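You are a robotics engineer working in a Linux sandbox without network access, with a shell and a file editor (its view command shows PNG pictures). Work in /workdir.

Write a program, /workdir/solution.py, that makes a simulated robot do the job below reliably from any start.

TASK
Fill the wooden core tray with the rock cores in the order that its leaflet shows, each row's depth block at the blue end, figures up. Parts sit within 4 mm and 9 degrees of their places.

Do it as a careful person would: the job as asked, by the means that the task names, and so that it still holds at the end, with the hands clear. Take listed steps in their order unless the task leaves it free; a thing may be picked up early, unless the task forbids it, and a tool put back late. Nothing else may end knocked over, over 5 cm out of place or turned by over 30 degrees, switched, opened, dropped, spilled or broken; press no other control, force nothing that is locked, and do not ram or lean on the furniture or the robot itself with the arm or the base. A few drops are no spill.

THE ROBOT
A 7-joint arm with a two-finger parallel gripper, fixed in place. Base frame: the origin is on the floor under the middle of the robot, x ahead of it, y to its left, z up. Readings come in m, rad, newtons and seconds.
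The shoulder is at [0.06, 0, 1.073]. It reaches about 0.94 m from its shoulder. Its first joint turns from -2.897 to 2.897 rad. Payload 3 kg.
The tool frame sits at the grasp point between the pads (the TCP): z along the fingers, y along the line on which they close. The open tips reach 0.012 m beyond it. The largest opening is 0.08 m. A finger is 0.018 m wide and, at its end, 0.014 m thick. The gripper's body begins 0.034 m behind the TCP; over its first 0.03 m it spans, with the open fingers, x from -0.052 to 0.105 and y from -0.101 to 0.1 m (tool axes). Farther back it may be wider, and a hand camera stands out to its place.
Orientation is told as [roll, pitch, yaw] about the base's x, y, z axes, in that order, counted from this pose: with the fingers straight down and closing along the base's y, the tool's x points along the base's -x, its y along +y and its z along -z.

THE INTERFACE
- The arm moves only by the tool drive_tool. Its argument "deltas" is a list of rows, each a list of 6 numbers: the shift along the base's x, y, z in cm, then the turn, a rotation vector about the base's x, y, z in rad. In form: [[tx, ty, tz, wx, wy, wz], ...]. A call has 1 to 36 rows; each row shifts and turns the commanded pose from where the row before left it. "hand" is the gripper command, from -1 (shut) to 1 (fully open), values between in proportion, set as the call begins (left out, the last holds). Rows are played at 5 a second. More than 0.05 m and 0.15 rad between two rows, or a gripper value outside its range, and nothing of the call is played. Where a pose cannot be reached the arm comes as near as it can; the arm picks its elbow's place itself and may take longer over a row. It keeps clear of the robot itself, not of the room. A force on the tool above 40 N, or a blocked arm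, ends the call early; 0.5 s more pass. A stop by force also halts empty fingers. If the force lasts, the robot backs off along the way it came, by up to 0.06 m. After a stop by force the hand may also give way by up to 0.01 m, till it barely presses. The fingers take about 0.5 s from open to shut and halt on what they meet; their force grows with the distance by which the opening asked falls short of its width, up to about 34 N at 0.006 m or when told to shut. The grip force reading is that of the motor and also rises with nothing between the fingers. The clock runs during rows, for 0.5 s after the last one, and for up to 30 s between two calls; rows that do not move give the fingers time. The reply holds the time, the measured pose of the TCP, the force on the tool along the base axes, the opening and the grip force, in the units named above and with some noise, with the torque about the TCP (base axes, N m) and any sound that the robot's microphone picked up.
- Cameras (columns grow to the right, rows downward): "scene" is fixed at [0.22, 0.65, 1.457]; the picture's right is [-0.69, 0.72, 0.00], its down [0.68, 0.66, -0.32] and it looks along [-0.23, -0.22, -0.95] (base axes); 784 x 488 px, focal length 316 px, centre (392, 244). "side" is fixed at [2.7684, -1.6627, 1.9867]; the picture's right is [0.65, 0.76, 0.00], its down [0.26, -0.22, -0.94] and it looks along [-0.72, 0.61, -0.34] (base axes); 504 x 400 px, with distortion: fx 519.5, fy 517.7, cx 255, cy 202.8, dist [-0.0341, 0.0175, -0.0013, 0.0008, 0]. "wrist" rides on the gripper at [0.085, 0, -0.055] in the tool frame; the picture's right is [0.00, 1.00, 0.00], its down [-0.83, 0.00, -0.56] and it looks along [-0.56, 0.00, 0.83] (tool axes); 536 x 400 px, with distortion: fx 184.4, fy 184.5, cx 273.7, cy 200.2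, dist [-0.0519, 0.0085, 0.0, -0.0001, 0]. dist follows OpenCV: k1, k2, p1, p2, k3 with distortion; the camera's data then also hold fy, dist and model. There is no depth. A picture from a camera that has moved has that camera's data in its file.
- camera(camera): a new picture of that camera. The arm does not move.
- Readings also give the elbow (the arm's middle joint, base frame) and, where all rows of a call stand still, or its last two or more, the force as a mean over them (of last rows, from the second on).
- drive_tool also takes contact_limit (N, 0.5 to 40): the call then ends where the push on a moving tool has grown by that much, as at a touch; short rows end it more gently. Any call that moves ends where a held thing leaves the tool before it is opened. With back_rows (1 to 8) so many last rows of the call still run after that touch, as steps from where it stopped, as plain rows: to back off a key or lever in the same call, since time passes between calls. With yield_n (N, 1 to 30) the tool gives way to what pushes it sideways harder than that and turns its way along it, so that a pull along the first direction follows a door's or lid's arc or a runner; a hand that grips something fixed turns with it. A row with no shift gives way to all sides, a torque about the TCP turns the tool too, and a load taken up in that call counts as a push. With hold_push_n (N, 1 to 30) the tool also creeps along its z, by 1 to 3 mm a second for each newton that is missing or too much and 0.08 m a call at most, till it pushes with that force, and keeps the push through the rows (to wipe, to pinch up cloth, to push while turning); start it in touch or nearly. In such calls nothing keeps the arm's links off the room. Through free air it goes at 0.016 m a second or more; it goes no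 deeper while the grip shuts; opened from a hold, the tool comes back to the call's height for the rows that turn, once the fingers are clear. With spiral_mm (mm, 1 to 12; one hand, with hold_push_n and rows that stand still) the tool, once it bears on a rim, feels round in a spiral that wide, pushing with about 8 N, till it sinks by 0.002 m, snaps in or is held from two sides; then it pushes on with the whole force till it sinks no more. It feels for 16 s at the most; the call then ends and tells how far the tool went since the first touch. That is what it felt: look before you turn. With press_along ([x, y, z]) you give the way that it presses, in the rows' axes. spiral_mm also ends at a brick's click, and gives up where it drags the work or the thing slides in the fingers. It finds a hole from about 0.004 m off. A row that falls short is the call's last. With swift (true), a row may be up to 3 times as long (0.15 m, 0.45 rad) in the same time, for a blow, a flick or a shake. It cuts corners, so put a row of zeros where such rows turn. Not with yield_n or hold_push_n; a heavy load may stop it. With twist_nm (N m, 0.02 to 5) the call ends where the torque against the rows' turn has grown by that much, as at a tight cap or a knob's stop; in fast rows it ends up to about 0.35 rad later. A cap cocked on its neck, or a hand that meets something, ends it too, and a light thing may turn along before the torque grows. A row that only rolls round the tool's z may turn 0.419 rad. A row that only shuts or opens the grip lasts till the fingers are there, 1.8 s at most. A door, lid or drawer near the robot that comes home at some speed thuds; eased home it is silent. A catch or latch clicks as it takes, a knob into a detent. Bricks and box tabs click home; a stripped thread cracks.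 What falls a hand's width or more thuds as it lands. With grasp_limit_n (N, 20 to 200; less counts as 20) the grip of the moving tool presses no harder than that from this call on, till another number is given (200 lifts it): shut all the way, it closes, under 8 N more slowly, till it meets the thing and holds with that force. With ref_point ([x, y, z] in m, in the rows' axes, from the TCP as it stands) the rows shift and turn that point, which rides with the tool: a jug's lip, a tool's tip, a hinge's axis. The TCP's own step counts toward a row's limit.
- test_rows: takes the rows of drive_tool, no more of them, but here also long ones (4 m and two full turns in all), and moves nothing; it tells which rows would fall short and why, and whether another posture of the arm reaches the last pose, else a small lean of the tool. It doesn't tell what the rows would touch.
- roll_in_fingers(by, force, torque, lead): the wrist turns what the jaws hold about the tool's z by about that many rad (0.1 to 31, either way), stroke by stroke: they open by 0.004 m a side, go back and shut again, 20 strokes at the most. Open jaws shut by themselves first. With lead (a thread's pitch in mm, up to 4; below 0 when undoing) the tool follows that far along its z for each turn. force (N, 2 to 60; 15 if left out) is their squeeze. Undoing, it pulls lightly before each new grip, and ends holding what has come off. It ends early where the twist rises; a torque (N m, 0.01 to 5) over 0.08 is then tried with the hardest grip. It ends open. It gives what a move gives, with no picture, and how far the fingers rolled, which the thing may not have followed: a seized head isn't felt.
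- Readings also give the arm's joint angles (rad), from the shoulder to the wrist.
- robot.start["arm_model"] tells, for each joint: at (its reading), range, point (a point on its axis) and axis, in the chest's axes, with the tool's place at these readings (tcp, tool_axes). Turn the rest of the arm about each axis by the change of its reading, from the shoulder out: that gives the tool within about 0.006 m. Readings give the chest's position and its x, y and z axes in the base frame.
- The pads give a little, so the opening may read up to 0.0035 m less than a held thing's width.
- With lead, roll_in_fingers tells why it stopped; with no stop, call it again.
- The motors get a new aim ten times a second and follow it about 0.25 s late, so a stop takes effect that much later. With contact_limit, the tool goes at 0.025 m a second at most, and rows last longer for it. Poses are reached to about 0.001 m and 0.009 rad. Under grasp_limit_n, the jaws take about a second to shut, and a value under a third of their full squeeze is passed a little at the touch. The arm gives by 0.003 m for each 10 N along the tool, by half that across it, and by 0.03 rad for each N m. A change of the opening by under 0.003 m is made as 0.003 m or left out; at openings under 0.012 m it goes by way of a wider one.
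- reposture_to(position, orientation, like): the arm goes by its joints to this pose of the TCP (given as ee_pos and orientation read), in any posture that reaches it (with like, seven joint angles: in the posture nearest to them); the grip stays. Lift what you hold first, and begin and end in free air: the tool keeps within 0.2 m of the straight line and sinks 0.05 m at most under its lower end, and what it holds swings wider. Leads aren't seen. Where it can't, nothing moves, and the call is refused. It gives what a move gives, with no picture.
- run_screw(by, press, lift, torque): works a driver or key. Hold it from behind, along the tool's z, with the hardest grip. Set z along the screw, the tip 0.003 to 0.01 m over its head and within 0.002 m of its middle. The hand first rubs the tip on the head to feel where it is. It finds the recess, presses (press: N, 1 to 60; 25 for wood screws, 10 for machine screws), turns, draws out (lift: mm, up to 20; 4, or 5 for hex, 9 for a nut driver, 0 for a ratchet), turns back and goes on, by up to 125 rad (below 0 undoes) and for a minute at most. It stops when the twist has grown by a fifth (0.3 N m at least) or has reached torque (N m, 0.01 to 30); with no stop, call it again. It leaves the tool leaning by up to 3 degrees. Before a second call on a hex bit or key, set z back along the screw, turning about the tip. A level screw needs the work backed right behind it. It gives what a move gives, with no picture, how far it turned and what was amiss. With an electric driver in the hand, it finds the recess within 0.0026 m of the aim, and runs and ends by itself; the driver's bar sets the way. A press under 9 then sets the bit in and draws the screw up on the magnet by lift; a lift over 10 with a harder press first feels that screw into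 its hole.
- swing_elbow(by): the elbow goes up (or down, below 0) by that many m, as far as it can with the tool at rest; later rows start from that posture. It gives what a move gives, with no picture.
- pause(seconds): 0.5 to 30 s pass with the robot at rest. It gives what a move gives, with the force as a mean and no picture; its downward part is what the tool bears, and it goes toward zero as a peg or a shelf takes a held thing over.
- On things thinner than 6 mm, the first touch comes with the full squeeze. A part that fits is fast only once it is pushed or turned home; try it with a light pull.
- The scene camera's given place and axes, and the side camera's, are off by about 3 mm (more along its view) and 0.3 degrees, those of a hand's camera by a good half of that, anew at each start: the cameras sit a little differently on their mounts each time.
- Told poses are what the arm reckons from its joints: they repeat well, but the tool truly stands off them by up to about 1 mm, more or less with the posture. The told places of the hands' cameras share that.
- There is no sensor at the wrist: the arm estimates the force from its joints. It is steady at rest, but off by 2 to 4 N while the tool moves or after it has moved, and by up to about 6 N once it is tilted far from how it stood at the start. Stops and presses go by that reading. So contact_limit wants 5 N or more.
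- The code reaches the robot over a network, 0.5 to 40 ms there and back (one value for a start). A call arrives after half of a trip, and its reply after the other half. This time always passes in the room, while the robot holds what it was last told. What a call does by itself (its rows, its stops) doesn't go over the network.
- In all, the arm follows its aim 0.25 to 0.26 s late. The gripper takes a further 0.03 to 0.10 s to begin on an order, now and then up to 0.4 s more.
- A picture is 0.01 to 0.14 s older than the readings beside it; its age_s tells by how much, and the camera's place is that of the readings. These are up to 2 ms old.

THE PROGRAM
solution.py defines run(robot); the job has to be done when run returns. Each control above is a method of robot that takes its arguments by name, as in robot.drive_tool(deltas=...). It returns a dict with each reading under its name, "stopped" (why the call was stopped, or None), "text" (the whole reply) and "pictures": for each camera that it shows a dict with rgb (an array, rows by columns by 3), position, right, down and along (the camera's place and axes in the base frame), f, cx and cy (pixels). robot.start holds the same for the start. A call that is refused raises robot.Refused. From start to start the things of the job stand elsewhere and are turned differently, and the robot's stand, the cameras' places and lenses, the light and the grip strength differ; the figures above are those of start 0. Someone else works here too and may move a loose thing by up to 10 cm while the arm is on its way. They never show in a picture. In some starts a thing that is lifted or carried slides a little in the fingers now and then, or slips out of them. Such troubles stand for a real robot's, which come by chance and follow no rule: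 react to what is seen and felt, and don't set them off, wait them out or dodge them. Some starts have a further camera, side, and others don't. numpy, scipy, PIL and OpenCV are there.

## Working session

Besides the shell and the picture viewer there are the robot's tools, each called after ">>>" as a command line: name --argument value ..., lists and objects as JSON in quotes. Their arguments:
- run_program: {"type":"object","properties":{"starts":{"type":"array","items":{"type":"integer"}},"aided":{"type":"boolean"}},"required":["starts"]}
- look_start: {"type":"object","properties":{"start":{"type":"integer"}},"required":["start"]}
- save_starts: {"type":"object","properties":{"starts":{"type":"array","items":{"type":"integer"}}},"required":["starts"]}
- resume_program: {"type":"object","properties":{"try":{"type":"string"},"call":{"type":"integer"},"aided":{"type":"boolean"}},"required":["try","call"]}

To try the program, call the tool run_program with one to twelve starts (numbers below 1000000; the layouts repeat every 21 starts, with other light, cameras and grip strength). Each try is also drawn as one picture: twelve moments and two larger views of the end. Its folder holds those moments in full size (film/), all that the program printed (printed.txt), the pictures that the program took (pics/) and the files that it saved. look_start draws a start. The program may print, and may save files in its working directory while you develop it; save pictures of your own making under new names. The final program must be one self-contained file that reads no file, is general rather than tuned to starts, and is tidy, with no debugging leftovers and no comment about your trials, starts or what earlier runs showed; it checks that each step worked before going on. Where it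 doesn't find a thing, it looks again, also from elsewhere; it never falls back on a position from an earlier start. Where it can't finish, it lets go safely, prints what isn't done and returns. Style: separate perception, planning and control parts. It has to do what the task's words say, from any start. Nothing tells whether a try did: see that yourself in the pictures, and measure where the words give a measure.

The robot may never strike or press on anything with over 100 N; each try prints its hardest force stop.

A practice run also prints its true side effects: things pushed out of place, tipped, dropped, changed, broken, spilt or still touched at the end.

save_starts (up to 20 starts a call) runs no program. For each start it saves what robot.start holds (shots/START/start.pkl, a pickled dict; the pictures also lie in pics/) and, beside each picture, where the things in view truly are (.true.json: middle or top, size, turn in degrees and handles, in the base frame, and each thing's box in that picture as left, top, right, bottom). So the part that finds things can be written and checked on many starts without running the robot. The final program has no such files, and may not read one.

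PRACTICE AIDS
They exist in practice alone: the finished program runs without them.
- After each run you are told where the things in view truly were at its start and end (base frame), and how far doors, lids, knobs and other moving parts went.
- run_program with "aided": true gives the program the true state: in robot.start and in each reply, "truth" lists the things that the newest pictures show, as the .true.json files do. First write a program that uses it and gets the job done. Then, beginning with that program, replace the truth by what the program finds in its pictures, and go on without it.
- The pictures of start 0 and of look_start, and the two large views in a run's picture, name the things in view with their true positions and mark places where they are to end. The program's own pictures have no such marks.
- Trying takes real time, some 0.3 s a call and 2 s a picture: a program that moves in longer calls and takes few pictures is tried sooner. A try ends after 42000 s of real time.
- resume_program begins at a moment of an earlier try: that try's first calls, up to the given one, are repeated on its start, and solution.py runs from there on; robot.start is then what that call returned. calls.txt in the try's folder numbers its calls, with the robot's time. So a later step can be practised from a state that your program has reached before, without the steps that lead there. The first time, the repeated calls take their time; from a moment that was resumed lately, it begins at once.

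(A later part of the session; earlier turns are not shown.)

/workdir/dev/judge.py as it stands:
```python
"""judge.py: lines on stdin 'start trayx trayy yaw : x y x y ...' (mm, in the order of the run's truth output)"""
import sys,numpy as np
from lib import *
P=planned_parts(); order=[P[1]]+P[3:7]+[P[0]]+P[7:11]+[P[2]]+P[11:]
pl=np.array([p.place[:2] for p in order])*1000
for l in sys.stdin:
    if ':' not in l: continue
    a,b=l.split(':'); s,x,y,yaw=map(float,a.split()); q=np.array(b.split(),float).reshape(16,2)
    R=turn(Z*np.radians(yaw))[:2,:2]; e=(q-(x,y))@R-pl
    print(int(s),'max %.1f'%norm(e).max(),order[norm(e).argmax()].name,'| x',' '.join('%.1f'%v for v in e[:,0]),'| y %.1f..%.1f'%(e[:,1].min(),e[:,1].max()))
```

>>> run_program --starts '[207,208,209,210,211,212,213]'

```text
start 207: the program ran to its end; ended at 625 s after 336 calls; force stops 0; side effects: none; picture: runs/031_start207/film.png
truly, at the start (base frame, m): red depth block middle [0.436, -0.128, 0.759], turned 18.0 degrees; long sandstone core middle [0.462, 0.305, 0.766], turned -91.0 degrees; short sandstone core middle [0.391, -0.24, 0.758], turned 11.0 degrees; medium sandstone core middle [0.725, 0.33, 0.758], turned 171.0 degrees; medium limestone core middle [0.53, 0.194, 0.766], turned -91.0 degrees; yellow depth block middle [0.42, 0.033, 0.759], turned -40.0 degrees; short limestone core middle [0.39, 0.196, 0.766], turned -91.0 degrees; long limestone core middle [0.514, -0.454, 0.766], turned -108.0 degrees; short schist core middle [0.518, 0.433, 0.758], turned 42.0 degrees; long schist core middle [0.394, -0.201, 0.758], turned -179.0 degrees; white depth block middle [0.414, -0.065, 0.759], turned -16.0 degrees; long basalt core middle [0.614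, -0.372, 0.766], turned -108.0 degrees; short basalt core middle [0.46, 0.195, 0.766], turned -91.0 degrees; short granite core middle [0.548, -0.35, 0.766], turned -108.0 degrees; long granite core middle [0.442, 0.471, 0.758], turned -81.0 degrees; gneiss core middle [0.602, 0.303, 0.766], turned -91.0 degrees
truly, at the end (base frame, m): red depth block middle [0.64, 0.089, 0.774], turned 1.0 degrees; long sandstone core middle [0.642, 0.031, 0.773], turned -90.0 degrees; short sandstone core middle [0.64, -0.038, 0.773], turned 90.0 degrees; medium sandstone core middle [0.641, -0.091, 0.773], turned 90.0 degrees; medium limestone core middle [0.641, -0.161, 0.773], turned -90.0 degrees; yellow depth block middle [0.585, 0.088, 0.774], turned 0.0 degrees; short limestone core middle [0.585, 0.055, 0.773], turned -90.0 degrees; long limestone core middle [0.585, -0.017, 0.773], turned -90.0 degrees; short schist core middle [0.587, -0.091, 0.773], turned 90.0 degrees; long schist core middle [0.585, -0.157, 0.773], turned -90.0 degrees; white depth block middle [0.529, 0.089, 0.774], turned 0.0 degrees; long basalt core middle [0.529, 0.045, 0.773], turned -90.0 degrees; short basalt core middle [0.529, -0.01, 0.773], turned -91.0 degrees; short granite core middle [0.529, -0.051, 0.773], turned -89.0 degrees; long granite core middle [0.53, -0.109, 0.773], turned -90.0 degrees; gneiss core middle [0.529, -0.171, 0.773], turned -90.0 degrees
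All depth blocks and cores are in their places.

start 208: the program ran to its end; ended at 709 s after 409 calls; force stops 0; side effects: none; picture: runs/031_start208/film.png
truly, at the start (base frame, m): red depth block middle [0.548, -0.001, 0.759], turned 89.0 degrees; long sandstone core middle [0.609, 0.422, 0.766], turned -84.0 degrees; short sandstone core middle [0.476, -0.218, 0.758], turned -86.0 degrees; medium sandstone core middle [0.76, 0.326, 0.766], turned -84.0 degrees; medium limestone core middle [0.69, 0.319, 0.766], turned -84.0 degrees; yellow depth block middle [0.559, 0.056, 0.759], turned -164.0 degrees; short limestone core middle [0.462, 0.306, 0.758], turned -124.0 degrees; long limestone core middle [0.668, -0.317, 0.766], turned -93.0 degrees; short schist core middle [0.679, 0.429, 0.766], turned -84.0 degrees; long schist core middle [0.493, -0.086, 0.758], turned 57.0 degrees; white depth block middle [0.492, 0.132, 0.759], turned -137.0 degrees; long basalt core middle [0.745, -0.211, 0.766], turned -93.0 degrees; short basalt core middle [0.581, 0.327, 0.766], turned -85.0 degrees; short granite core middle [0.675, -0.207, 0.766], turned -93.0 degrees; long granite core middle [0.54, 0.415, 0.766], turned -84.0 degrees; gneiss core middle [0.8, 0.493, 0.762], turned -170.0 degrees
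truly, at the end (base frame, m): red depth block middle [0.741, 0.189, 0.774], turned 180.0 degrees; long sandstone core middle [0.741, 0.131, 0.773], turned -90.0 degrees; short sandstone core middle [0.741, 0.062, 0.773], turned -90.0 degrees; medium sandstone core middle [0.741, 0.008, 0.773], turned -90.0 degrees; medium limestone core middle [0.742, -0.062, 0.773], turned -90.0 degrees; yellow depth block middle [0.685, 0.188, 0.774], turned 179.0 degrees; short limestone core middle [0.686, 0.154, 0.773], turned -90.0 degrees; long limestone core middle [0.684, 0.081, 0.773], turned -90.0 degrees; short schist core middle [0.685, 0.008, 0.773], turned -90.0 degrees; long schist core middle [0.685, -0.058, 0.773], turned 90.0 degrees; white depth block middle [0.629, 0.188, 0.774], turned 180.0 degrees; long basalt core middle [0.629, 0.145, 0.773], turned -90.0 degrees; short basalt core middle [0.627, 0.089, 0.773], turned -90.0 degrees; short granite core middle [0.629, 0.048, 0.773], turned -90.0 degrees; long granite core middle [0.629, -0.009, 0.773], turned -90.0 degrees; gneiss core middle [0.63, -0.073, 0.773], turned 90.0 degrees
Setback: the 72 mm limestone core left the fingers.
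Setback: the 40 mm basalt core left the fingers.
Setback: the 52 mm gneiss core left the fingers.
Setback: the 52 mm gneiss core left the fingers.
All depth blocks and cores are in their places.

start 209: the program ran to its end; ended at 683 s after 354 calls; force stops 0; side effects: none; picture: runs/031_start209/film.png
truly, at the start (base frame, m): red depth block middle [0.244, 0.266, 0.759], turned -178.0 degrees; long sandstone core middle [0.086, 0.626, 0.766], turned -54.0 degrees; short sandstone core middle [0.649, -0.073, 0.758], turned 112.0 degrees; medium sandstone core middle [0.264, 0.618, 0.766], turned -54.0 degrees; medium limestone core middle [0.207, 0.578, 0.766], turned -54.0 degrees; yellow depth block middle [0.219, 0.423, 0.759], turned -168.0 degrees; short limestone core middle [0.048, 0.474, 0.763], turned 22.0 degrees; long limestone core middle [0.715, 0.018, 0.758], turned -126.0 degrees; short schist core middle [0.143, 0.667, 0.766], turned -54.0 degrees; long schist core middle [0.484, 0.117, 0.766], turned -45.0 degrees; white depth block middle [0.355, 0.287, 0.759], turned -167.0 degrees; long basalt core middle [0.583, 0.216, 0.766], turned -45.0 degrees; short basalt core middle [0.151, 0.537, 0.766], turned -54.0 degrees; short granite core middle [0.534, 0.166, 0.766], turned -45.0 degrees; long granite core middle [0.03, 0.585, 0.766], turned -54.0 degrees; gneiss core middle [0.334, 0.808, 0.758], turned 37.0 degrees
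truly, at the end (base frame, m): red depth block middle [0.355, 0.551, 0.774], turned -135.0 degrees; long sandstone core middle [0.395, 0.511, 0.773], turned -45.0 degrees; short sandstone core middle [0.445, 0.462, 0.773], turned 135.0 degrees; medium sandstone core middle [0.483, 0.424, 0.773], turned -45.0 degrees; medium limestone core middle [0.531, 0.375, 0.773], turned -45.0 degrees; yellow depth block middle [0.315, 0.511, 0.774], turned -136.0 degrees; short limestone core middle [0.341, 0.487, 0.773], turned -45.0 degrees; long limestone core middle [0.392, 0.435, 0.773], turned -45.0 degrees; short schist core middle [0.444, 0.383, 0.773], turned -45.0 degrees; long schist core middle [0.49, 0.338, 0.773], turned -45.0 degrees; white depth block middle [0.277, 0.473, 0.774], turned -136.0 degrees; long basalt core middle [0.307, 0.441, 0.773], turned -45.0 degrees; short basalt core middle [0.346, 0.402, 0.773], turned -45.0 degrees; short granite core middle [0.375, 0.373, 0.773], turned -45.0 degrees; long granite core middle [0.415, 0.332, 0.773], turned -45.0 degrees; gneiss core middle [0.459, 0.287, 0.773], turned -45.0 degrees
Not in place: 72 mm limestone core.

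start 210: the program ran to its end; ended at 1979 s after 995 calls; force stops 0; side effects: ct basalt short on the floor; picture: runs/031_start210/film.png
truly, at the start (base frame, m): red depth block middle [0.337, 0.353, 0.759], turned -112.0 degrees; long sandstone core middle [0.088, 0.739, 0.766], turned -59.0 degrees; short sandstone core middle [0.666, 0.11, 0.766], turned -30.0 degrees; medium sandstone core middle [0.264, 0.716, 0.766], turned -59.0 degrees; medium limestone core middle [0.204, 0.68, 0.766], turned -59.0 degrees; yellow depth block middle [0.204, 0.387, 0.759], turned 42.0 degrees; short limestone core middle [0.12, 0.477, 0.758], turned 137.0 degrees; long limestone core middle [0.7, 0.17, 0.766], turned -30.0 degrees; short schist core middle [0.148, 0.775, 0.766], turned -59.0 degrees; long schist core middle [0.382, 0.283, 0.758], turned -1.0 degrees; white depth block middle [0.288, 0.379, 0.759], turned -18.0 degrees; long basalt core middle [0.739, 0.38, 0.758], turned 159.0 degrees; short basalt core middle [0.222, 0.479, 0.758], turned -150.0 degrees; short granite core middle [0.605, 0.225, 0.766], turned -30.0 degrees; long granite core middle [0.027, 0.703, 0.766], turned -59.0 degrees; gneiss core middle [0.208, 0.81, 0.766], turned -59.0 degrees
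truly, at the end (base frame, m): red depth block middle [0.356, 0.622, 0.774], turned -135.0 degrees; long sandstone core middle [0.396, 0.582, 0.773], turned -45.0 degrees; short sandstone core middle [0.446, 0.532, 0.773], turned -45.0 degrees; medium sandstone core middle [0.483, 0.495, 0.773], turned -45.0 degrees; medium limestone core middle [0.533, 0.445, 0.773], turned -45.0 degrees; yellow depth block middle [0.317, 0.582, 0.774], turned 45.0 degrees; short limestone core middle [0.341, 0.558, 0.773], turned 134.0 degrees; long limestone core middle [0.392, 0.507, 0.773], turned -46.0 degrees; short schist core middle [0.444, 0.455, 0.773], turned -44.0 degrees; long schist core middle [0.49, 0.409, 0.773], turned -45.0 degrees; white depth block middle [0.276, 0.544, 0.774], turned 45.0 degrees; long basalt core middle [0.308, 0.514, 0.773], turned 138.0 degrees; short basalt core middle [0.754, -0.115, 0.018], turned 16.0 degrees; short granite core middle [0.375, 0.444, 0.773], turned -44.0 degrees; long granite core middle [0.416, 0.405, 0.773], turned -45.0 degrees; gneiss core middle [0.46, 0.358, 0.773], turned -45.0 degrees
Setback: the 40 mm basalt core has moved.
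Setback: the 40 mm basalt core left the fingers.
Setback: the 40 mm basalt core is nowhere to be seen.
Setback: the 40 mm basalt core is not where it was.
Setback: the 40 mm basalt core is nowhere to be seen.
Setback: the 40 mm basalt core is nowhere to be seen.
Setback: the 40 mm basalt core is nowhere to be seen.
Setback: the 40 mm basalt core is nowhere to be seen.
Setback: a move was refused (it found no way there; nothing moved).
Setback: the arm fell short.
Setback: a move was refused (it found no way there; nothing moved).
Setback: the arm fell short.
Setback: a move was refused (it found no way there; nothing moved).
Setback: a move was refused (it found no way there; nothing moved).
Setback: the arm fell short.
Setback: a move was refused (it found no way there; nothing moved).
Setback: the arm fell short.
Setback: a move was refused (it found no way there; nothing moved).
Setback: a move was refused (it found no way there; nothing moved).
Setback: the arm fell short.
Setback: a move was refused (it found no way there; nothing moved).
Setback: the arm fell short.
Setback: a move was refused (it found no way there; nothing moved).
Setback: a move was refused (it found no way there; nothing moved).
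Setback: the arm fell short.
Setback: a move was refused (it found no way there; nothing moved).
Setback: a move was refused (it found no way there; nothing moved).
Setback: the arm fell short.
Setback: a move was refused (it found no way there; nothing moved).
Setback: a move was refused (it found no way there; nothing moved).
Setback: the arm fell short.
Setback: a move was refused (it found no way there; nothing moved).
Setback: a move was refused (it found no way there; nothing moved).
Setback: the arm fell short.
Setback: a move was refused (it found no way there; nothing moved).
Setback: a move was refused (it found no way there; nothing moved).
Setback: the arm fell short.
Setback: a move was refused (it found no way there; nothing moved).
Setback: the arm fell short.
Setback: a move was refused (it found no way there; nothing moved).
Setback: a move was refused (it found no way there; nothing moved).
Setback: the 40 mm basalt core is nowhere to be seen.
Setback: the white depth block is not where it was.
Setback: the yellow depth block left the fingers.
Setback: the yellow depth block left the fingers.
Setback: the 48 mm schist core is not where it was.
Not in place: 40 mm basalt core.

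start 211: the program ran to its end; ended at 580 s after 332 calls; force stops 0; side effects: none; picture: runs/031_start211/film.png
truly, at the start (base frame, m): red depth block middle [0.304, 0.191, 0.759], turned 2.0 degrees; long sandstone core middle [0.018, 0.612, 0.766], turned -45.0 degrees; short sandstone core middle [0.432, 0.104, 0.758], turned -86.0 degrees; medium sandstone core middle [0.355, 0.669, 0.758], turned -73.0 degrees; medium limestone core middle [0.145, 0.583, 0.766], turned -45.0 degrees; yellow depth block middle [0.15, 0.389, 0.759], turned 139.0 degrees; short limestone core middle [0.046, 0.484, 0.766], turned -45.0 degrees; long limestone core middle [0.644, 0.179, 0.766], turned -30.0 degrees; short schist core middle [0.067, 0.661, 0.766], turned -45.0 degrees; long schist core middle [0.376, 0.127, 0.758], turned -157.0 degrees; white depth block middle [0.09, 0.391, 0.759], turned -136.0 degrees; long basalt core middle [0.599, 0.352, 0.763], turned 93.0 degrees; short basalt core middle [0.095, 0.534, 0.766], turned -45.0 degrees; short granite core middle [0.549, 0.234, 0.766], turned -30.0 degrees; long granite core middle [-0.032, 0.562, 0.766], turned -45.0 degrees; gneiss core middle [0.307, 0.768, 0.758], turned -157.0 degrees
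truly, at the end (base frame, m): red depth block middle [0.283, 0.551, 0.774], turned 46.0 degrees; long sandstone core middle [0.325, 0.512, 0.773], turned -46.0 degrees; short sandstone core middle [0.373, 0.464, 0.773], turned 134.0 degrees; medium sandstone core middle [0.412, 0.424, 0.773], turned -45.0 degrees; medium limestone core middle [0.462, 0.375, 0.773], turned -45.0 degrees; yellow depth block middle [0.244, 0.512, 0.774], turned 45.0 degrees; short limestone core middle [0.269, 0.487, 0.773], turned -45.0 degrees; long limestone core middle [0.321, 0.436, 0.773], turned -45.0 degrees; short schist core middle [0.373, 0.385, 0.773], turned -46.0 degrees; long schist core middle [0.419, 0.338, 0.773], turned -45.0 degrees; white depth block middle [0.205, 0.473, 0.774], turned -135.0 degrees; long basalt core middle [0.236, 0.44, 0.773], turned 135.0 degrees; short basalt core middle [0.276, 0.402, 0.773], turned -45.0 degrees; short granite core middle [0.304, 0.373, 0.773], turned -45.0 degrees; long granite core middle [0.345, 0.333, 0.773], turned -45.0 degrees; gneiss core middle [0.39, 0.288, 0.773], turned 135.0 degrees
Setback: the 40 mm sandstone core left the fingers.
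All depth blocks and cores are in their places.

start 212: the program ran to its end; ended at 609 s after 341 calls; force stops 0; side effects: none; picture: runs/031_start212/film.png
truly, at the start (base frame, m): red depth block middle [0.317, 0.24, 0.759], turned 164.0 degrees; long sandstone core middle [-0.017, 0.707, 0.766], turned -44.0 degrees; short sandstone core middle [0.498, 0.04, 0.758], turned -170.0 degrees; medium sandstone core middle [0.3, 0.743, 0.758], turned -19.0 degrees; medium limestone core middle [0.11, 0.681, 0.766], turned -44.0 degrees; yellow depth block middle [0.163, 0.422, 0.759], turned 67.0 degrees; short limestone core middle [0.115, 0.513, 0.758], turned -60.0 degrees; long limestone core middle [0.649, 0.196, 0.766], turned -22.0 degrees; short schist core middle [0.031, 0.757, 0.766], turned -44.0 degrees; long schist core middle [0.37, 0.156, 0.758], turned -65.0 degrees; white depth block middle [0.345, 0.285, 0.759], turned -152.0 degrees; long basalt core middle [0.573, 0.301, 0.766], turned -22.0 degrees; short basalt core middle [0.061, 0.631, 0.766], turned -44.0 degrees; short granite core middle [0.546, 0.236, 0.766], turned -22.0 degrees; long granite core middle [-0.066, 0.657, 0.766], turned -44.0 degrees; gneiss core middle [0.135, 0.832, 0.762], turned -166.0 degrees
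truly, at the end (base frame, m): red depth block middle [0.284, 0.621, 0.774], turned -135.0 degrees; long sandstone core middle [0.325, 0.581, 0.773], turned -45.0 degrees; short sandstone core middle [0.374, 0.532, 0.773], turned -45.0 degrees; medium sandstone core middle [0.413, 0.493, 0.773], turned 135.0 degrees; medium limestone core middle [0.462, 0.445, 0.773], turned -45.0 degrees; yellow depth block middle [0.244, 0.582, 0.774], turned 45.0 degrees; short limestone core middle [0.268, 0.558, 0.773], turned -44.0 degrees; long limestone core middle [0.32, 0.506, 0.773], turned -45.0 degrees; short schist core middle [0.373, 0.454, 0.773], turned -45.0 degrees; long schist core middle [0.419, 0.408, 0.773], turned -45.0 degrees; white depth block middle [0.205, 0.544, 0.774], turned -135.0 degrees; long basalt core middle [0.236, 0.512, 0.773], turned -45.0 degrees; short basalt core middle [0.275, 0.472, 0.773], turned -45.0 degrees; short granite core middle [0.304, 0.443, 0.773], turned -45.0 degrees; long granite core middle [0.345, 0.403, 0.773], turned -45.0 degrees; gneiss core middle [0.392, 0.359, 0.773], turned 135.0 degrees
Setback: the 40 mm sandstone core left the fingers.
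Setback: the 40 mm basalt core left the fingers.
All depth blocks and cores are in their places.

start 213: the program ran to its end; ended at 674 s after 364 calls; force stops 0; side effects: none; picture: runs/031_start213/film.png
truly, at the start (base frame, m): red depth block middle [0.445, -0.036, 0.759], turned -156.0 degrees; long sandstone core middle [0.537, 0.408, 0.766], turned -90.0 degrees; short sandstone core middle [0.454, -0.368, 0.766], turned -87.0 degrees; medium sandstone core middle [0.745, 0.37, 0.758], turned -104.0 degrees; medium limestone core middle [0.606, 0.298, 0.766], turned -90.0 degrees; yellow depth block middle [0.5, 0.197, 0.759], turned -100.0 degrees; short limestone core middle [0.466, 0.26, 0.766], turned 88.0 degrees; long limestone core middle [0.524, -0.365, 0.766], turned -87.0 degrees; short schist core middle [0.752, 0.551, 0.758], turned -135.0 degrees; long schist core middle [0.503, -0.116, 0.758], turned 81.0 degrees; white depth block middle [0.438, 0.116, 0.759], turned 20.0 degrees; long basalt core middle [0.589, -0.252, 0.766], turned -87.0 degrees; short basalt core middle [0.536, 0.298, 0.766], turned -90.0 degrees; short granite core middle [0.519, -0.255, 0.766], turned -87.0 degrees; long granite core middle [0.467, 0.409, 0.766], turned -90.0 degrees; gneiss core middle [0.85, 0.376, 0.758], turned -37.0 degrees
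truly, at the end (base frame, m): red depth block middle [0.691, 0.19, 0.774], turned -180.0 degrees; long sandstone core middle [0.691, 0.133, 0.773], turned -90.0 degrees; short sandstone core middle [0.69, 0.064, 0.773], turned -90.0 degrees; medium sandstone core middle [0.69, 0.008, 0.773], turned -90.0 degrees; medium limestone core middle [0.69, -0.063, 0.773], turned -90.0 degrees; yellow depth block middle [0.636, 0.189, 0.774], turned 179.0 degrees; short limestone core middle [0.634, 0.155, 0.773], turned 90.0 degrees; long limestone core middle [0.635, 0.082, 0.773], turned -90.0 degrees; short schist core middle [0.634, 0.008, 0.773], turned -90.0 degrees; long schist core middle [0.634, -0.057, 0.773], turned 90.0 degrees; white depth block middle [0.581, 0.19, 0.774], turned 0.0 degrees; long basalt core middle [0.578, 0.146, 0.773], turned -90.0 degrees; short basalt core middle [0.578, 0.091, 0.773], turned -90.0 degrees; short granite core middle [0.578, 0.05, 0.773], turned -90.0 degrees; long granite core middle [0.578, -0.007, 0.773], turned -90.0 degrees; gneiss core middle [0.578, -0.07, 0.773], turned -90.0 degrees
All depth blocks and cores are in their places.
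```

```bash
cd /workdir/dev; python3 judge.py <<'E'
207 585 -50 -90 : 640 89 642 31 640 -38 641 -91 641 -161 585 88 585 55 585 -17 587 -91 585 -157 529 89 529 45 529 -10 529 -51 530 -109 529 -171
208 685 50 -90 : 741 189 741 131 741 62 741 8 742 -62 685 188 686 154 684 81 685 8 685 -58 629 188 629 145 627 89 629 48 629 -9 630 -73
209 413.7 413.7 -45 : 355 551 395 511 445 462 483 424 531 375 315 511 341 487 392 435 444 383 490 338 277 473 307 441 346 402 375 373 415 332 459 287
210 413.7 484.4 -45 : 356 622 396 582 446 532 483 495 533 445 317 582 341 558 392 507 444 455 490 409 276 544 308 514 346 473 375 444 416 405 460 358
211 343 413.7 -45 : 283 551 325 512 373 464 412 424 462 375 244 512 269 487 321 436 373 385 419 338 205 473 236 440 276 402 304 373 345 333 390 288
212 343 484.4 -45 : 284 621 325 581 374 532 413 493 462 445 244 582 268 558 320 506 373 454 419 408 205 544 236 512 275 472 304 443 345 403 392 359
213 635 50 -90 : 691 190 691 133 690 64 690 8 690 -63 636 189 634 155 635 82 634 8 634 -57 581 190 578 146 578 91 578 50 578 -7 578 -70
E
ls /workdir/runs/031_start210 /workdir/runs/031_start210/film; ls /workdir/runs/031_start210/pics | wc -l; grep -n -i "left the tool\|thud" /workdir/runs/031_start210/calls.txt | cut -c1-400; ls src; wc -l src/*
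```

```text
207 max 2.6 48 mm schist core | x 0.3 0.2 0.0 -1.2 -1.3 1.3 -0.3 -2.0 -1.7 -1.3 0.6 0.1 -0.3 -0.7 -0.1 -1.6 | y -1.0..2.0
208 max 3.1 40 mm basalt core | x 0.3 0.2 0.0 -0.2 -0.3 1.3 0.7 0.0 -0.7 -0.3 1.6 0.1 0.7 0.3 -0.1 0.4 | y -3.0..2.0
209 max 2.7 52 mm gneiss core | x 0.7 -0.9 -0.0 -0.4 -2.0 0.7 1.4 0.6 0.5 -0.9 1.0 0.4 0.1 -0.3 -0.5 -0.9 | y -2.6..1.3
210 max 2.0 yellow depth block | x 1.2 -0.4 1.2 -0.7 -0.1 1.9 1.2 -0.3 -0.5 -1.1 0.1 -0.5 -0.1 -0.5 -1.4 -0.5 | y -1.6..1.5
211 max 3.0 40 mm sandstone core | x -0.2 -1.1 -2.4 -0.7 -0.8 -0.2 0.5 -0.3 -1.2 -1.1 0.1 0.9 0.6 -0.5 -0.7 -0.5 | y -2.1..1.8
212 max 1.9 40 mm basalt core | x 1.0 0.1 0.3 1.2 -0.3 0.3 -0.4 -0.5 0.0 -0.6 -0.2 -0.0 0.4 -0.0 -0.2 0.7 | y -1.9..1.3
213 max 3.3 52 mm gneiss core | x -0.7 -1.8 -2.0 -0.2 0.7 0.3 -0.3 -1.0 -0.7 -1.3 -0.4 -0.9 -1.3 -1.7 -2.1 -2.6 | y -2.0..1.0
/workdir/runs/031_start210:
calls.txt
film
film.png
pics
printed.txt
solution.py

/workdir/runs/031_start210/film:
00_0s.png
01_79s.png
02_120s.png
03_190s.png
04_296s.png
05_406s.png
06_658s.png
07_865s.png
08_1103s.png
09_1383s.png
10_1623s.png
11_1979s.png
696
a_head.py
b_geometry.py
c_view.py
d_edges.py
e_furniture.py
f_parts.py
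g_scene.py
h_paths.py
i_planner.py
k_control.py
m_job.py
   54 src/a_head.py
  278 src/b_geometry.py
   95 src/c_view.py
  102 src/d_edges.py
   62 src/e_furniture.py
  195 src/f_parts.py
  273 src/g_scene.py
   74 src/h_paths.py
  366 src/i_planner.py
  105 src/k_control.py
  368 src/m_job.py
 1972 total
```

View /workdir/runs/031_start210/film.png

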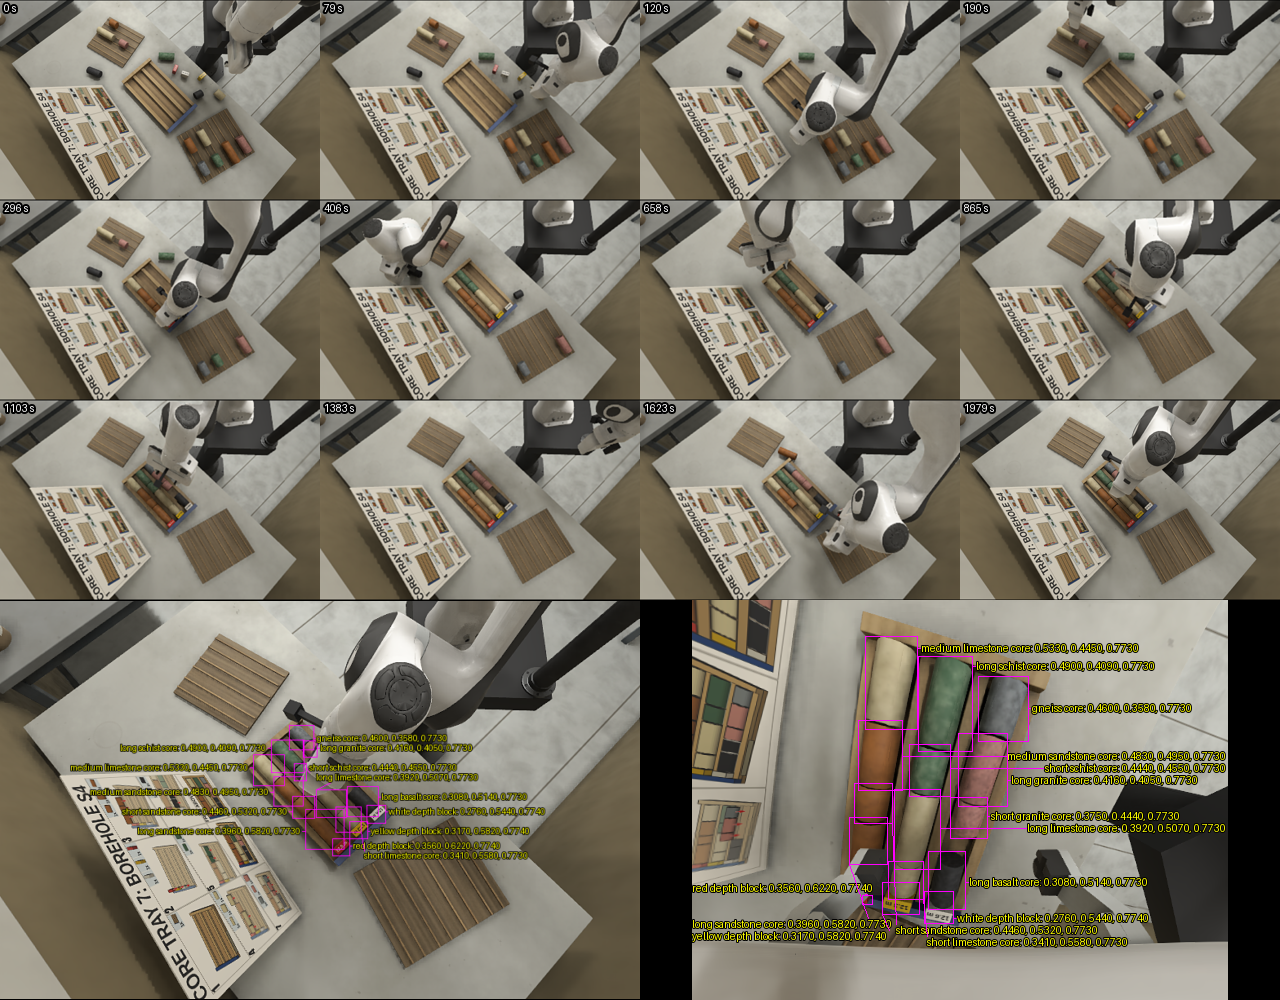

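```bash
cd /workdir/dev && cat src/a_head.py src/k_control.py src/m_job.py
```

```text
"""Fills the core tray with its depth blocks and rock cores as the leaflet shows.

Parts of this file: the things of the job, geometry, perception, planning, control, and the job
itself. Lengths are in m, angles in rad, poses in the base frame unless said otherwise.
"""
import copy
import itertools

import cv2
import numpy as np
from scipy import ndimage
from scipy.spatial import ConvexHull
from scipy.spatial.transform import Rotation

# ======================================================================================
# The things of the job
# ======================================================================================

TABLE_Z = 0.74
CORE_RADIUS = 0.018
BLOCK_HALF = np.array([0.009, 0.018, 0.019])  # the figures are on its +z face
LEAFLET_HALF = np.array([0.210, 0.1485, 0.0005])  # printed on its +z face
LEAFLET_SLOPE = np.radians(60)

# Tray frame: origin under its middle, x from the blue end along the rows, z up.
ROW_LENGTH = 0.300
ROW_PITCH = 0.055
WALL = 0.015
FLOOR_TOP, DIVIDER_TOP, END_TOP = 0.015, 0.029, 0.041
TRAY_HALF = np.array([ROW_LENGTH / 2 + WALL, 1.5 * ROW_PITCH + WALL / 2])

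# The leaflet's plan: for each row, from the tray's +y side on, the colour of its depth block and
# then its cores, counted from the blue end.
PLAN = (
    ("red", ("sandstone", 0.095), ("sandstone", 0.040), ("sandstone", 0.065), ("limestone", 0.072)),
    ("yellow", ("limestone", 0.048), ("limestone", 0.096), ("schist", 0.048), ("schist", 0.080)),
    ("white", ("basalt", 0.068), ("basalt", 0.040), ("granite", 0.040), ("granite", 0.072), ("gneiss", 0.052)),
)

# Lightness, redness and yellowness against the table top (see Palette): mean and spread.
COLOURS = {
    "red": ((-0.70, 0.630, -0.015), (0.50, 0.170, 0.035)),
    "yellow": ((-0.60, 0.135, 0.850), (0.38, 0.032, 0.220)),
    "white": ((-0.10, 0.000, 0.000), (0.30, 0.016, 0.020)),
    "sandstone": ((-0.80, 0.342, 0.373), (0.32, 0.036, 0.058)),
    "limestone": ((-0.20, 0.055, 0.156), (0.30, 0.019, 0.026)),
    "schist": ((-0.68, -0.220, 0.119), (0.32, 0.045, 0.035)),
    "basalt": ((-1.20, -0.048, -0.122), (0.30, 0.024, 0.032)),
    "granite": ((-0.48, 0.281, 0.011), (0.38, 0.032, 0.030)),
    "gneiss": ((-0.54, -0.055, -0.093), (0.25, 0.019, 0.024)),
    "wood": ((-0.52, 0.125, 0.185), (0.30, 0.028, 0.052)),
    "blue": ((-0.70, -0.177, -0.384), (0.32, 0.055, 0.080)),
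}
LOOK_ALIKES = {"basalt": "gneiss", "gneiss": "basalt", "red": "granite"}


# ======================================================================================
# Control
# ======================================================================================

TOUCH = 8.0  # N by which the force grows at a touch


class Setback(Exception):
    """A step did not go as planned."""


class Impasse(Setback):
    """A setback after which trying again at once is unlikely to help."""


class Arm:
    """Moves the tool, works the fingers and takes pictures."""

    def __init__(self, robot):
        self.robot = robot
        self._read(robot.start)
        chest = Pose(robot.start["chest position"], np.transpose(robot.start["chest axes"]))
        self.reach = Reach(chest.outer(np.array(robot.start["arm_model"]["point"][1])))
        self.camera = self.tool.inverse() @ camera_pose(robot.start["pictures"]["wrist"])
        self.mount = Pose()
        self.home, self.home_joints = self.tool, self.joints

    def _read(self, reply):
        self.tool = Pose(reply["ee_pos"], Rotation.from_euler("xyz", reply["orientation"]).as_matrix() @ TOOL_DOWN)
        self.gap, self.squeeze = reply["finger_gap"], reply["gripper_force"]
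        self.joints = np.array(reply["joint angles"])
        self.stopped = reply["stopped"]

    def _command(self, control, **options):
        try:
            self._read(control(**options))
        except self.robot.Refused as refusal:
            raise Setback(f"a move was refused ({refusal})") from refusal

    def _drive(self, rows, gap=None, **options):
        if gap is not None:
            options["hand"] = 2 * min(gap / FULL_GAP, 1) - 1
        self._command(self.robot.drive_tool, deltas=rows.tolist(), **options)

    def _play(self, poses, **options):
        """Drives through the poses; False if the arm was stopped or fell short."""
        calls = int(np.ceil(len(poses) / 36))
        for indices in np.array_split(np.arange(len(poses)), calls):
            leg = [self.tool] + [poses[i] for i in indices]
            rows = np.array([np.r_[100 * (b.p - a.p), turn_vector(b.R @ a.R.T)]
                             for a, b in itertools.pairwise(leg)])
            rows /= np.maximum(1, np.maximum(norm(rows[:, :3]) / 4.95, norm(rows[:, 3:]) / 0.149))[:, None]
            self._drive(rows, **options)
            miss = self.tool.step_to(leg[-1])
            if self.stopped or norm(miss[:3]) > 0.006 or norm(miss[3:]) > 0.05:
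                return False
        return True

    def move(self, *stations, stride=0.045, **options):
        poses = self.reach.path([self.tool, *stations], stride)
        return self._play(poses + poses[-1:], **options)

    def feel_to(self, *stations):
        """Moves slowly and stops at a touch."""
        return self.move(*stations, stride=0.005, contact_limit=TOUCH)

    def wipe_to(self, pose):
        """Moves level while pressing down lightly."""
        level = Pose(at_height(pose.p, self.tool.p[2]), pose.R)
        self.move(level, stride=0.003, hold_push_n=TOUCH, press_along=[0, 0, -1])

    def is_wound_up(self):
        """Whether the upper arm or the forearm has rolled over, which brings joints near their ends."""
        return abs(self.joints[2]) > 1.8 or (abs(self.joints[4]) > 2.3 and self.joints[5] < 0)

    def unwind(self):
        """Lifts the hand and takes up the posture of the start again, facing the way it does now."""
        outward = self.reach.outward(self.tool.p)
        self.move(self.tool.shifted(0.12 * Z - 0.2 * max(norm(self.tool.p[:2]) - 0.4, 0) * outward), stride=0.02)
        swing = turn_vector(turn_onto(self.reach.outward(self.home.p), outward))[2]
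        goal = self.reach.swung(self.home, swing)
        self._command(self.robot.reposture_to, position=goal.p.tolist(),
                      orientation=Rotation.from_matrix(goal.R @ TOOL_DOWN).as_euler("xyz").tolist(),
                      like=(self.home_joints + swing * np.eye(7)[0]).tolist())

    def set_gap(self, gap):
        for _ in range(2):  # a stop by force halts the fingers
            self._drive(np.zeros((3 if gap else 4, 6)), gap)
            if not self.stopped:
                break

    def grips(self, width):
        """Whether the fingers squeeze something that is at least so wide."""
        return self.gap > width and self.squeeze > TOUCH

    def overview(self):
        return View(self.robot.camera(camera="scene")["pictures"]["scene"])

    def look(self):
        view = View(self.robot.camera(camera="wrist")["pictures"]["wrist"])
        view.pose = view.told @ self.mount
        view.cover_hand(self.tool, self.gap)
        return view


# ======================================================================================
# The job
# ======================================================================================

ROUNDS, TRIES = 4, 9  # rounds of filling and inspecting, and tries for each part in a round
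SETBACKS = (Setback, ValueError)  # the latter comes from a fit that has nothing to go on


def attempt(step, *arguments):
    """Takes a step and tells whether it went through."""
    try:
        step(*arguments)
    except SETBACKS as setback:
        print(f"Setback: {setback}.")
        return False
    return True


class Job:
    """Brings the parts into the tray one by one and checks each step."""

    def __init__(self, robot):
        self.arm = Arm(robot)
        self.scene = Scene()
        self.planner = Planner(self.scene, self.arm.reach, self.arm.camera)
        self.held = None

    # ---- moving about ----

    def setback_at(self, pose, reason):
        self.planner.failures.append(pose)
        return Setback(reason)

    def tool_points(self):
        """Points of the fingers and of what they hold."""
        return np.vstack([finger_points(self.arm.gap), self.held.load() if self.held else finger_points(FULL_GAP)])

    def check_grip(self):
        if self.held and not self.arm.grips(self.held.width - 0.008):
            part, self.held = self.held.part, None
            part.last_seen = at_height(self.arm.tool.p, TABLE_Z + CORE_RADIUS)
            raise Setback(f"the {part.name} left the fingers")

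    def rise(self):
        goal = self.planner.raised(self.arm.tool, self.tool_points())
        if goal.p[2] > self.arm.tool.p[2] + 0.002:
            self.arm.move(goal, stride=0.012)
        self.check_grip()

    def follow_route(self, goal):
        stations = self.planner.route(self.arm.tool, goal, self.tool_points())
        arrived = self.arm.move(*stations, stride=0.02) if self.held else self.arm.move(*stations, gap=FULL_GAP)
        self.check_grip()
        if self.arm.stopped:
            raise self.setback_at(goal, f"the arm was {self.arm.stopped}")
        return arrived

    def travel(self, goal):
        self.rise()
        if not self.follow_route(goal) or self.arm.is_wound_up():
            attempt(self.arm.unwind)
            self.check_grip()
            if not self.follow_route(goal):
                raise self.setback_at(goal, "the arm fell short")

    # ---- looking ----

    def look(self):
        view = self.scene.palette.label(self.arm.look())
        if self.held:
            view.cover(self.arm.tool.outer(self.held.load()))
        return view

    def look_at(self, target, way=Z, distance=0.16, like=None):
        """A list with a view of the target; empty if the camera cannot be brought there."""
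        pose = self.planner.vantage(target, unit(way), distance, like or self.arm.tool)
        if pose is None:
            return []
        self.travel(pose)
        return [self.look()]

    def look_round(self, target, distance=0.2):
        """Views of the target from three sides."""
        ways = [Z + 0.5 * self.scene.table.R @ heading(angle) for angle in (0.4, -1.57, 2.7)]
        return [view for way in ways for view in self.look_at(target, way, distance)]

    def spot_tray(self):
        """Finds the tray roughly, if need be with the arm swung aside."""
        arm = self.arm
        for swing in (0, 0.4, -0.4, 0.8, -0.8):
            if swing:
                arm.move(arm.reach.swung(arm.home.shifted(-0.08 * arm.reach.outward(arm.home.p)), swing), stride=0.02)
            for take in (arm.overview, arm.look):
                pose = find_tray(take())
                if pose is not None:
                    return pose
        raise Setback("the tray is nowhere to be seen")

    def measure_tray(self):
        """Measures the tray, the wrist camera's mount, the light and the leaflet."""
        scene = self.scene
        for _ in range(3):
            scene.tray.pose, self.arm.mount, views = self.spot_tray(), Pose(), []
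            for place in TRAY_VIEWS:
                self.arm.move(self.planner.tray_view(*place), gap=FULL_GAP)
                views.append(self.arm.look())
            scene.palette = Palette(scene.tray, views)
            views = [scene.palette.label(view) for view in views]
            for shift in (0.02, 0.01):
                scene.search_tray(views, shift)
                self.arm.mount, fit = calibrate_mount(scene.tray, views)
            if fit > 0.65:
                scene.table, scene.leaflet = scene.tray.pose, find_leaflet(scene.tray, views)
                return views
        raise Setback("the tray could not be measured")

    def remeasure_tray(self):
        scene = self.scene
        for shift in (0.02, 0.12, 0.12):
            views = self.look_round(scene.tray.pose.p, 0.25)
            scene.search_tray(views, shift)
            if scene.refit_tray(views) > 0.65:
                return views
        raise Setback("the tray could not be measured")

    def survey(self, views, offset=0.0):
        """Looks over the whole table."""
        scene = self.scene
        for x, y in ((0.27, -0.15), (0.47, -0.12), (0.42, 0.08), (0, -0.15),
                     (-0.25, -0.15), (-0.47, -0.12), (-0.45, 0.12), (-0.28, 0.1)):
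            target = scene.table.outer(np.array([x, y, 0.02]) * (1 + offset, 1 + 3 * offset, 1))
            views = views + self.look_at(target, Z + 2 * offset * scene.table.R[:, 0], 0.24)
        scene.leaflet = find_leaflet(scene.tray.at(scene.table), views, scene.leaflet)
        scene.review(views)

    def take_stock(self, part):
        """Looks at all that is round a part, and all over the table if the part is not there."""
        spot = part.last_seen if part.pose is None else part.pose.p
        if spot is not None:
            views = self.look_round(spot)
            if sum(map(self.scene.tray_has_moved, views)) > 1:
                views += self.remeasure_tray()
            self.scene.review(views)
        for offset in (0, 0.25):
            if part.pose is None:
                self.survey(self.remeasure_tray(), offset)
        if part.pose is None:
            raise Impasse(f"the {part.name} is nowhere to be seen")

    def confirm(self, part, views):
        if not views or not self.scene.confirm(part, views):
            raise Setback(f"the {part.name} is not where it was")

    def examine(self, part, views):
        """Measures a part and its neighbours, and finds out on which face a block has its figures."""
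        scene = self.scene
        self.confirm(part, views)
        for face in [] if part.is_core else scene.orient_block(part, views):
            views = views + self.look_at(part.pose.p, face + 0.9 * Z)
            if not scene.orient_block(part, views):
                break
        for other in scene.neighbours(part, 0.045):
            good = [view for view in views if scene.shows(view, other)]
            if good:
                self.confirm(other, good)
        scene.ground.update(views[-1], scene.bodies())
        return views

    def check_seat(self, part):
        views = self.look_at(part.pose.p, distance=0.15)
        if views and self.scene.tray_has_moved(views[0]):
            self.remeasure_tray()
        self.examine(part, views)

    def inspect(self):
        """Measures the tray and all that is in it from close by."""
        scene = self.scene
        spots = ((-0.11, 0.03, 0.03), (-0.08, -0.03, 0.03), (0, 0, 0.03), (0.08, 0.03, 0.03), (0.08, -0.03, 0.03))
        views = [view for spot in spots for view in self.look_at(scene.tray.pose.outer(np.array(spot)))]
        scene.search_tray(views, 0.01)
        scene.refit_tray(views)
        scene.review(views)
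        for part in scene.in_tray():
            if not part.is_core:
                scene.orient_block(part, views)

    # ---- handling ----

    def approach(self, part):
        """Brings the hand over the part; gives the grasp that the last look bears out, if there is one."""
        planner = self.planner
        grasp = planner.grasp(part)
        views = self.examine(part, self.look_at(part.pose.p, like=grasp and grasp.tool))
        for count in range(3):
            grasp = planner.grasp(part)
            if grasp is None:
                break
            above = planner.raised(grasp.tool.shifted(0.03 * Z), finger_points(FULL_GAP))
            miss = self.arm.tool.step_to(above)
            if count and norm(miss[:3]) < 0.02 and norm(miss[3:]) < 0.3:
                break
            self.travel(above)
            if count < 2:
                views, before = views + [self.look()], part.pose.p
                if self.scene.shows(views[-1], part, steepness=0.3):
                    self.confirm(part, views[-1:])
                if norm(part.pose.p - before) > 0.008:
                    raise Setback(f"the {part.name} has moved")
                self.confirm(part, views)
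        return grasp

    def close_on(self, grasp):
        arm, part = self.arm, grasp.part
        above = self.planner.raised(grasp.tool.shifted(0.03 * Z), finger_points(FULL_GAP))
        arm.move(above, above, above, gap=grasp.opening)
        arm.feel_to(grasp.tool)
        if norm(arm.tool.p - grasp.tool.p) > 0.0035:
            raise self.setback_at(grasp.tool, f"the hand met something on its way to the {part.name}")
        arm.set_gap(0)
        if arm.stopped or abs(arm.gap - grasp.width) > 0.0045:
            arm.set_gap(grasp.opening)
            raise self.setback_at(grasp.tool, f"the fingers did not close on the {part.name}")
        grasp.grip.p = arm.tool.inner(part.pose.p) * (1, 0, 1)
        self.held = grasp
        self.scene.lose(part)

    def let_go(self, spare):
        grasp, self.held = self.held, None
        grasp.part.pose = self.arm.tool @ grasp.grip
        for extra in (0, 0.003):
            if self.arm.gap < grasp.width + 0.002:
                self.arm.set_gap(grasp.width + spare + extra)
        self.rise()

    def put_aside(self):
        """Stands the held part on a free spot, to be taken anew."""
        arm, grasp = self.arm, self.held
        self.rise()
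        goal = self.planner.set_down(grasp, arm.tool) or grasp.tool
        self.travel(self.planner.raised(goal, self.tool_points()))
        lowest = arm.tool.outer(grasp.load())[:, 2].min()
        self.scene.refit_held(grasp, self.scene.palette.label(arm.look()), arm.tool)
        arm.feel_to(goal.shifted(Z * max(lowest - arm.tool.outer(grasp.load())[:, 2].min() - 0.001, 0)))
        self.check_grip()
        self.let_go(0.008)
        self.examine(grasp.part, self.look_round(grasp.part.pose.p, 0.17))

    def put_in(self):
        """Lowers the held part into its row; False if it has to be put aside instead."""
        scene, planner, arm, grasp = self.scene, self.planner, self.arm, self.held
        part, nudge = grasp.part, 0
        for count in range(3):
            self.travel(planner.seat(grasp, part.place[0], CARRY_Z - TABLE_Z - FLOOR_TOP))
            view = scene.palette.label(arm.look())
            if not scene.refit_held(grasp, view, arm.tool) or not grasp.suits_tray():
                return False
            view.cover(arm.tool.outer(grasp.load()))
            if count == 2 or scene.tray_has_moved(view):
                scene.recheck(self.remeasure_tray())
                self.travel(planner.seat(grasp, part.place[0], CARRY_Z - TABLE_Z - FLOOR_TOP))
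            top, *way, seat = planner.lowering(grasp, nudge)
            if arm.move(top, stride=0.01) and arm.feel_to(*way):
                arm.feel_to(seat)
            self.check_grip()
            short = arm.tool.p[2] - seat.p[2]
            if short < 0.006:
                self.let_go(0.004)
                part.pose = Pose(at_height(part.pose.p, scene.tray.pose.outer(part.place)[2]), scene.tray.pose.R)
                return True
            on_end_wall = abs(short - END_TOP + FLOOR_TOP) < 0.005
            nudge += -0.0012 * np.sign(part.place[0]) if on_end_wall else 0.0008
        return False

    def slide(self):
        """Slides the held part, which lies in its row, to its place."""
        x = self.scene.tray.pose.inner(self.arm.tool.outer(self.held.grip.p))[0]
        place = self.held.part.place[0]
        self.arm.feel_to(self.planner.seat(self.held, np.clip(x, place - 0.0006, place + 0.0006)))
        self.check_grip()
        self.let_go(0.004)

    def take_away(self, part):
        """Puts a part aside, or makes room for doing so."""
        grasp = self.approach(part)
        if grasp is None:
            return self.drag(part)
        self.close_on(grasp)
        self.put_aside()

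    def drag(self, part):
        stroke = self.planner.drag(part)
        if stroke is None:
            raise Impasse(f"the {part.name} cannot be grasped")
        start, end = stroke
        self.travel(self.planner.raised(start, finger_points(FULL_GAP)))
        self.arm.set_gap(0)
        self.arm.feel_to(start.shifted(-0.002 * Z))
        if norm(self.arm.tool.p - start.p) > 0.005:
            raise self.setback_at(start, f"the hand met something on its way to the {part.name}")
        self.arm.wipe_to(end)
        part.pose = part.pose.shifted(0.7 * (end.p - start.p))
        self.take_stock(part)

    def bring(self, part):
        """One step that takes the part towards its place."""
        scene = self.scene
        if scene.strays(part):
            return self.take_away(scene.strays(part)[0])
        grasp = self.approach(part)
        if scene.is_placed(part):
            return
        seated = scene.is_seated(part)
        if seated and not (grasp and grasp.suits_tray()) and self.planner.drag(part):
            return self.drag(part)
        if grasp is None:
            other = self.planner.hindrance(part)
            return self.take_away(other) if other else self.drag(part)
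        self.close_on(grasp)
        if seated and grasp.suits_tray():
            self.slide()
        elif not (grasp.suits_tray() and self.put_in()):
            return self.put_aside()
        self.check_seat(part)

    # ---- the whole job ----

    def work_round(self):
        """Works on the first part that is not in its place, until none is left that is worth a try."""
        tries, upset = dict.fromkeys(self.scene.parts, 0), False
        while part := next((part for part in self.scene.undone() if tries[part] < TRIES), None):
            tries[part] += 1
            try:
                if self.held:
                    self.put_aside()
                if upset or part.pose is None:
                    self.take_stock(part)
                upset = False
                self.bring(part)
            except SETBACKS as setback:
                print(f"Setback: {setback}.")
                upset = True
                tries[part] += TRIES // 2 * isinstance(setback, Impasse)

    def fill(self):
        attempt(self.survey, self.measure_tray())
        for _ in range(ROUNDS):
            self.work_round()
            if attempt(self.inspect) and not self.scene.undone():
                break

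    def stand_clear(self):
        """Sets down what the hand may still hold, and lifts the hand off the table."""
        arm = self.arm
        if self.held:
            arm.feel_to(arm.tool.shifted(Z * (TABLE_Z - arm.tool.outer(self.held.load())[:, 2].min())))
            self.let_go(0.008)
        self.rise()
        arm.move(arm.tool.shifted(0.05 * Z), stride=0.02)


def run(robot):
    job = Job(robot)
    attempt(job.fill)
    attempt(job.stand_clear)
    undone = ", ".join(part.name for part in job.scene.undone())
    print(f"Not in place: {undone}." if undone else "All depth blocks and cores are in their places.")
```

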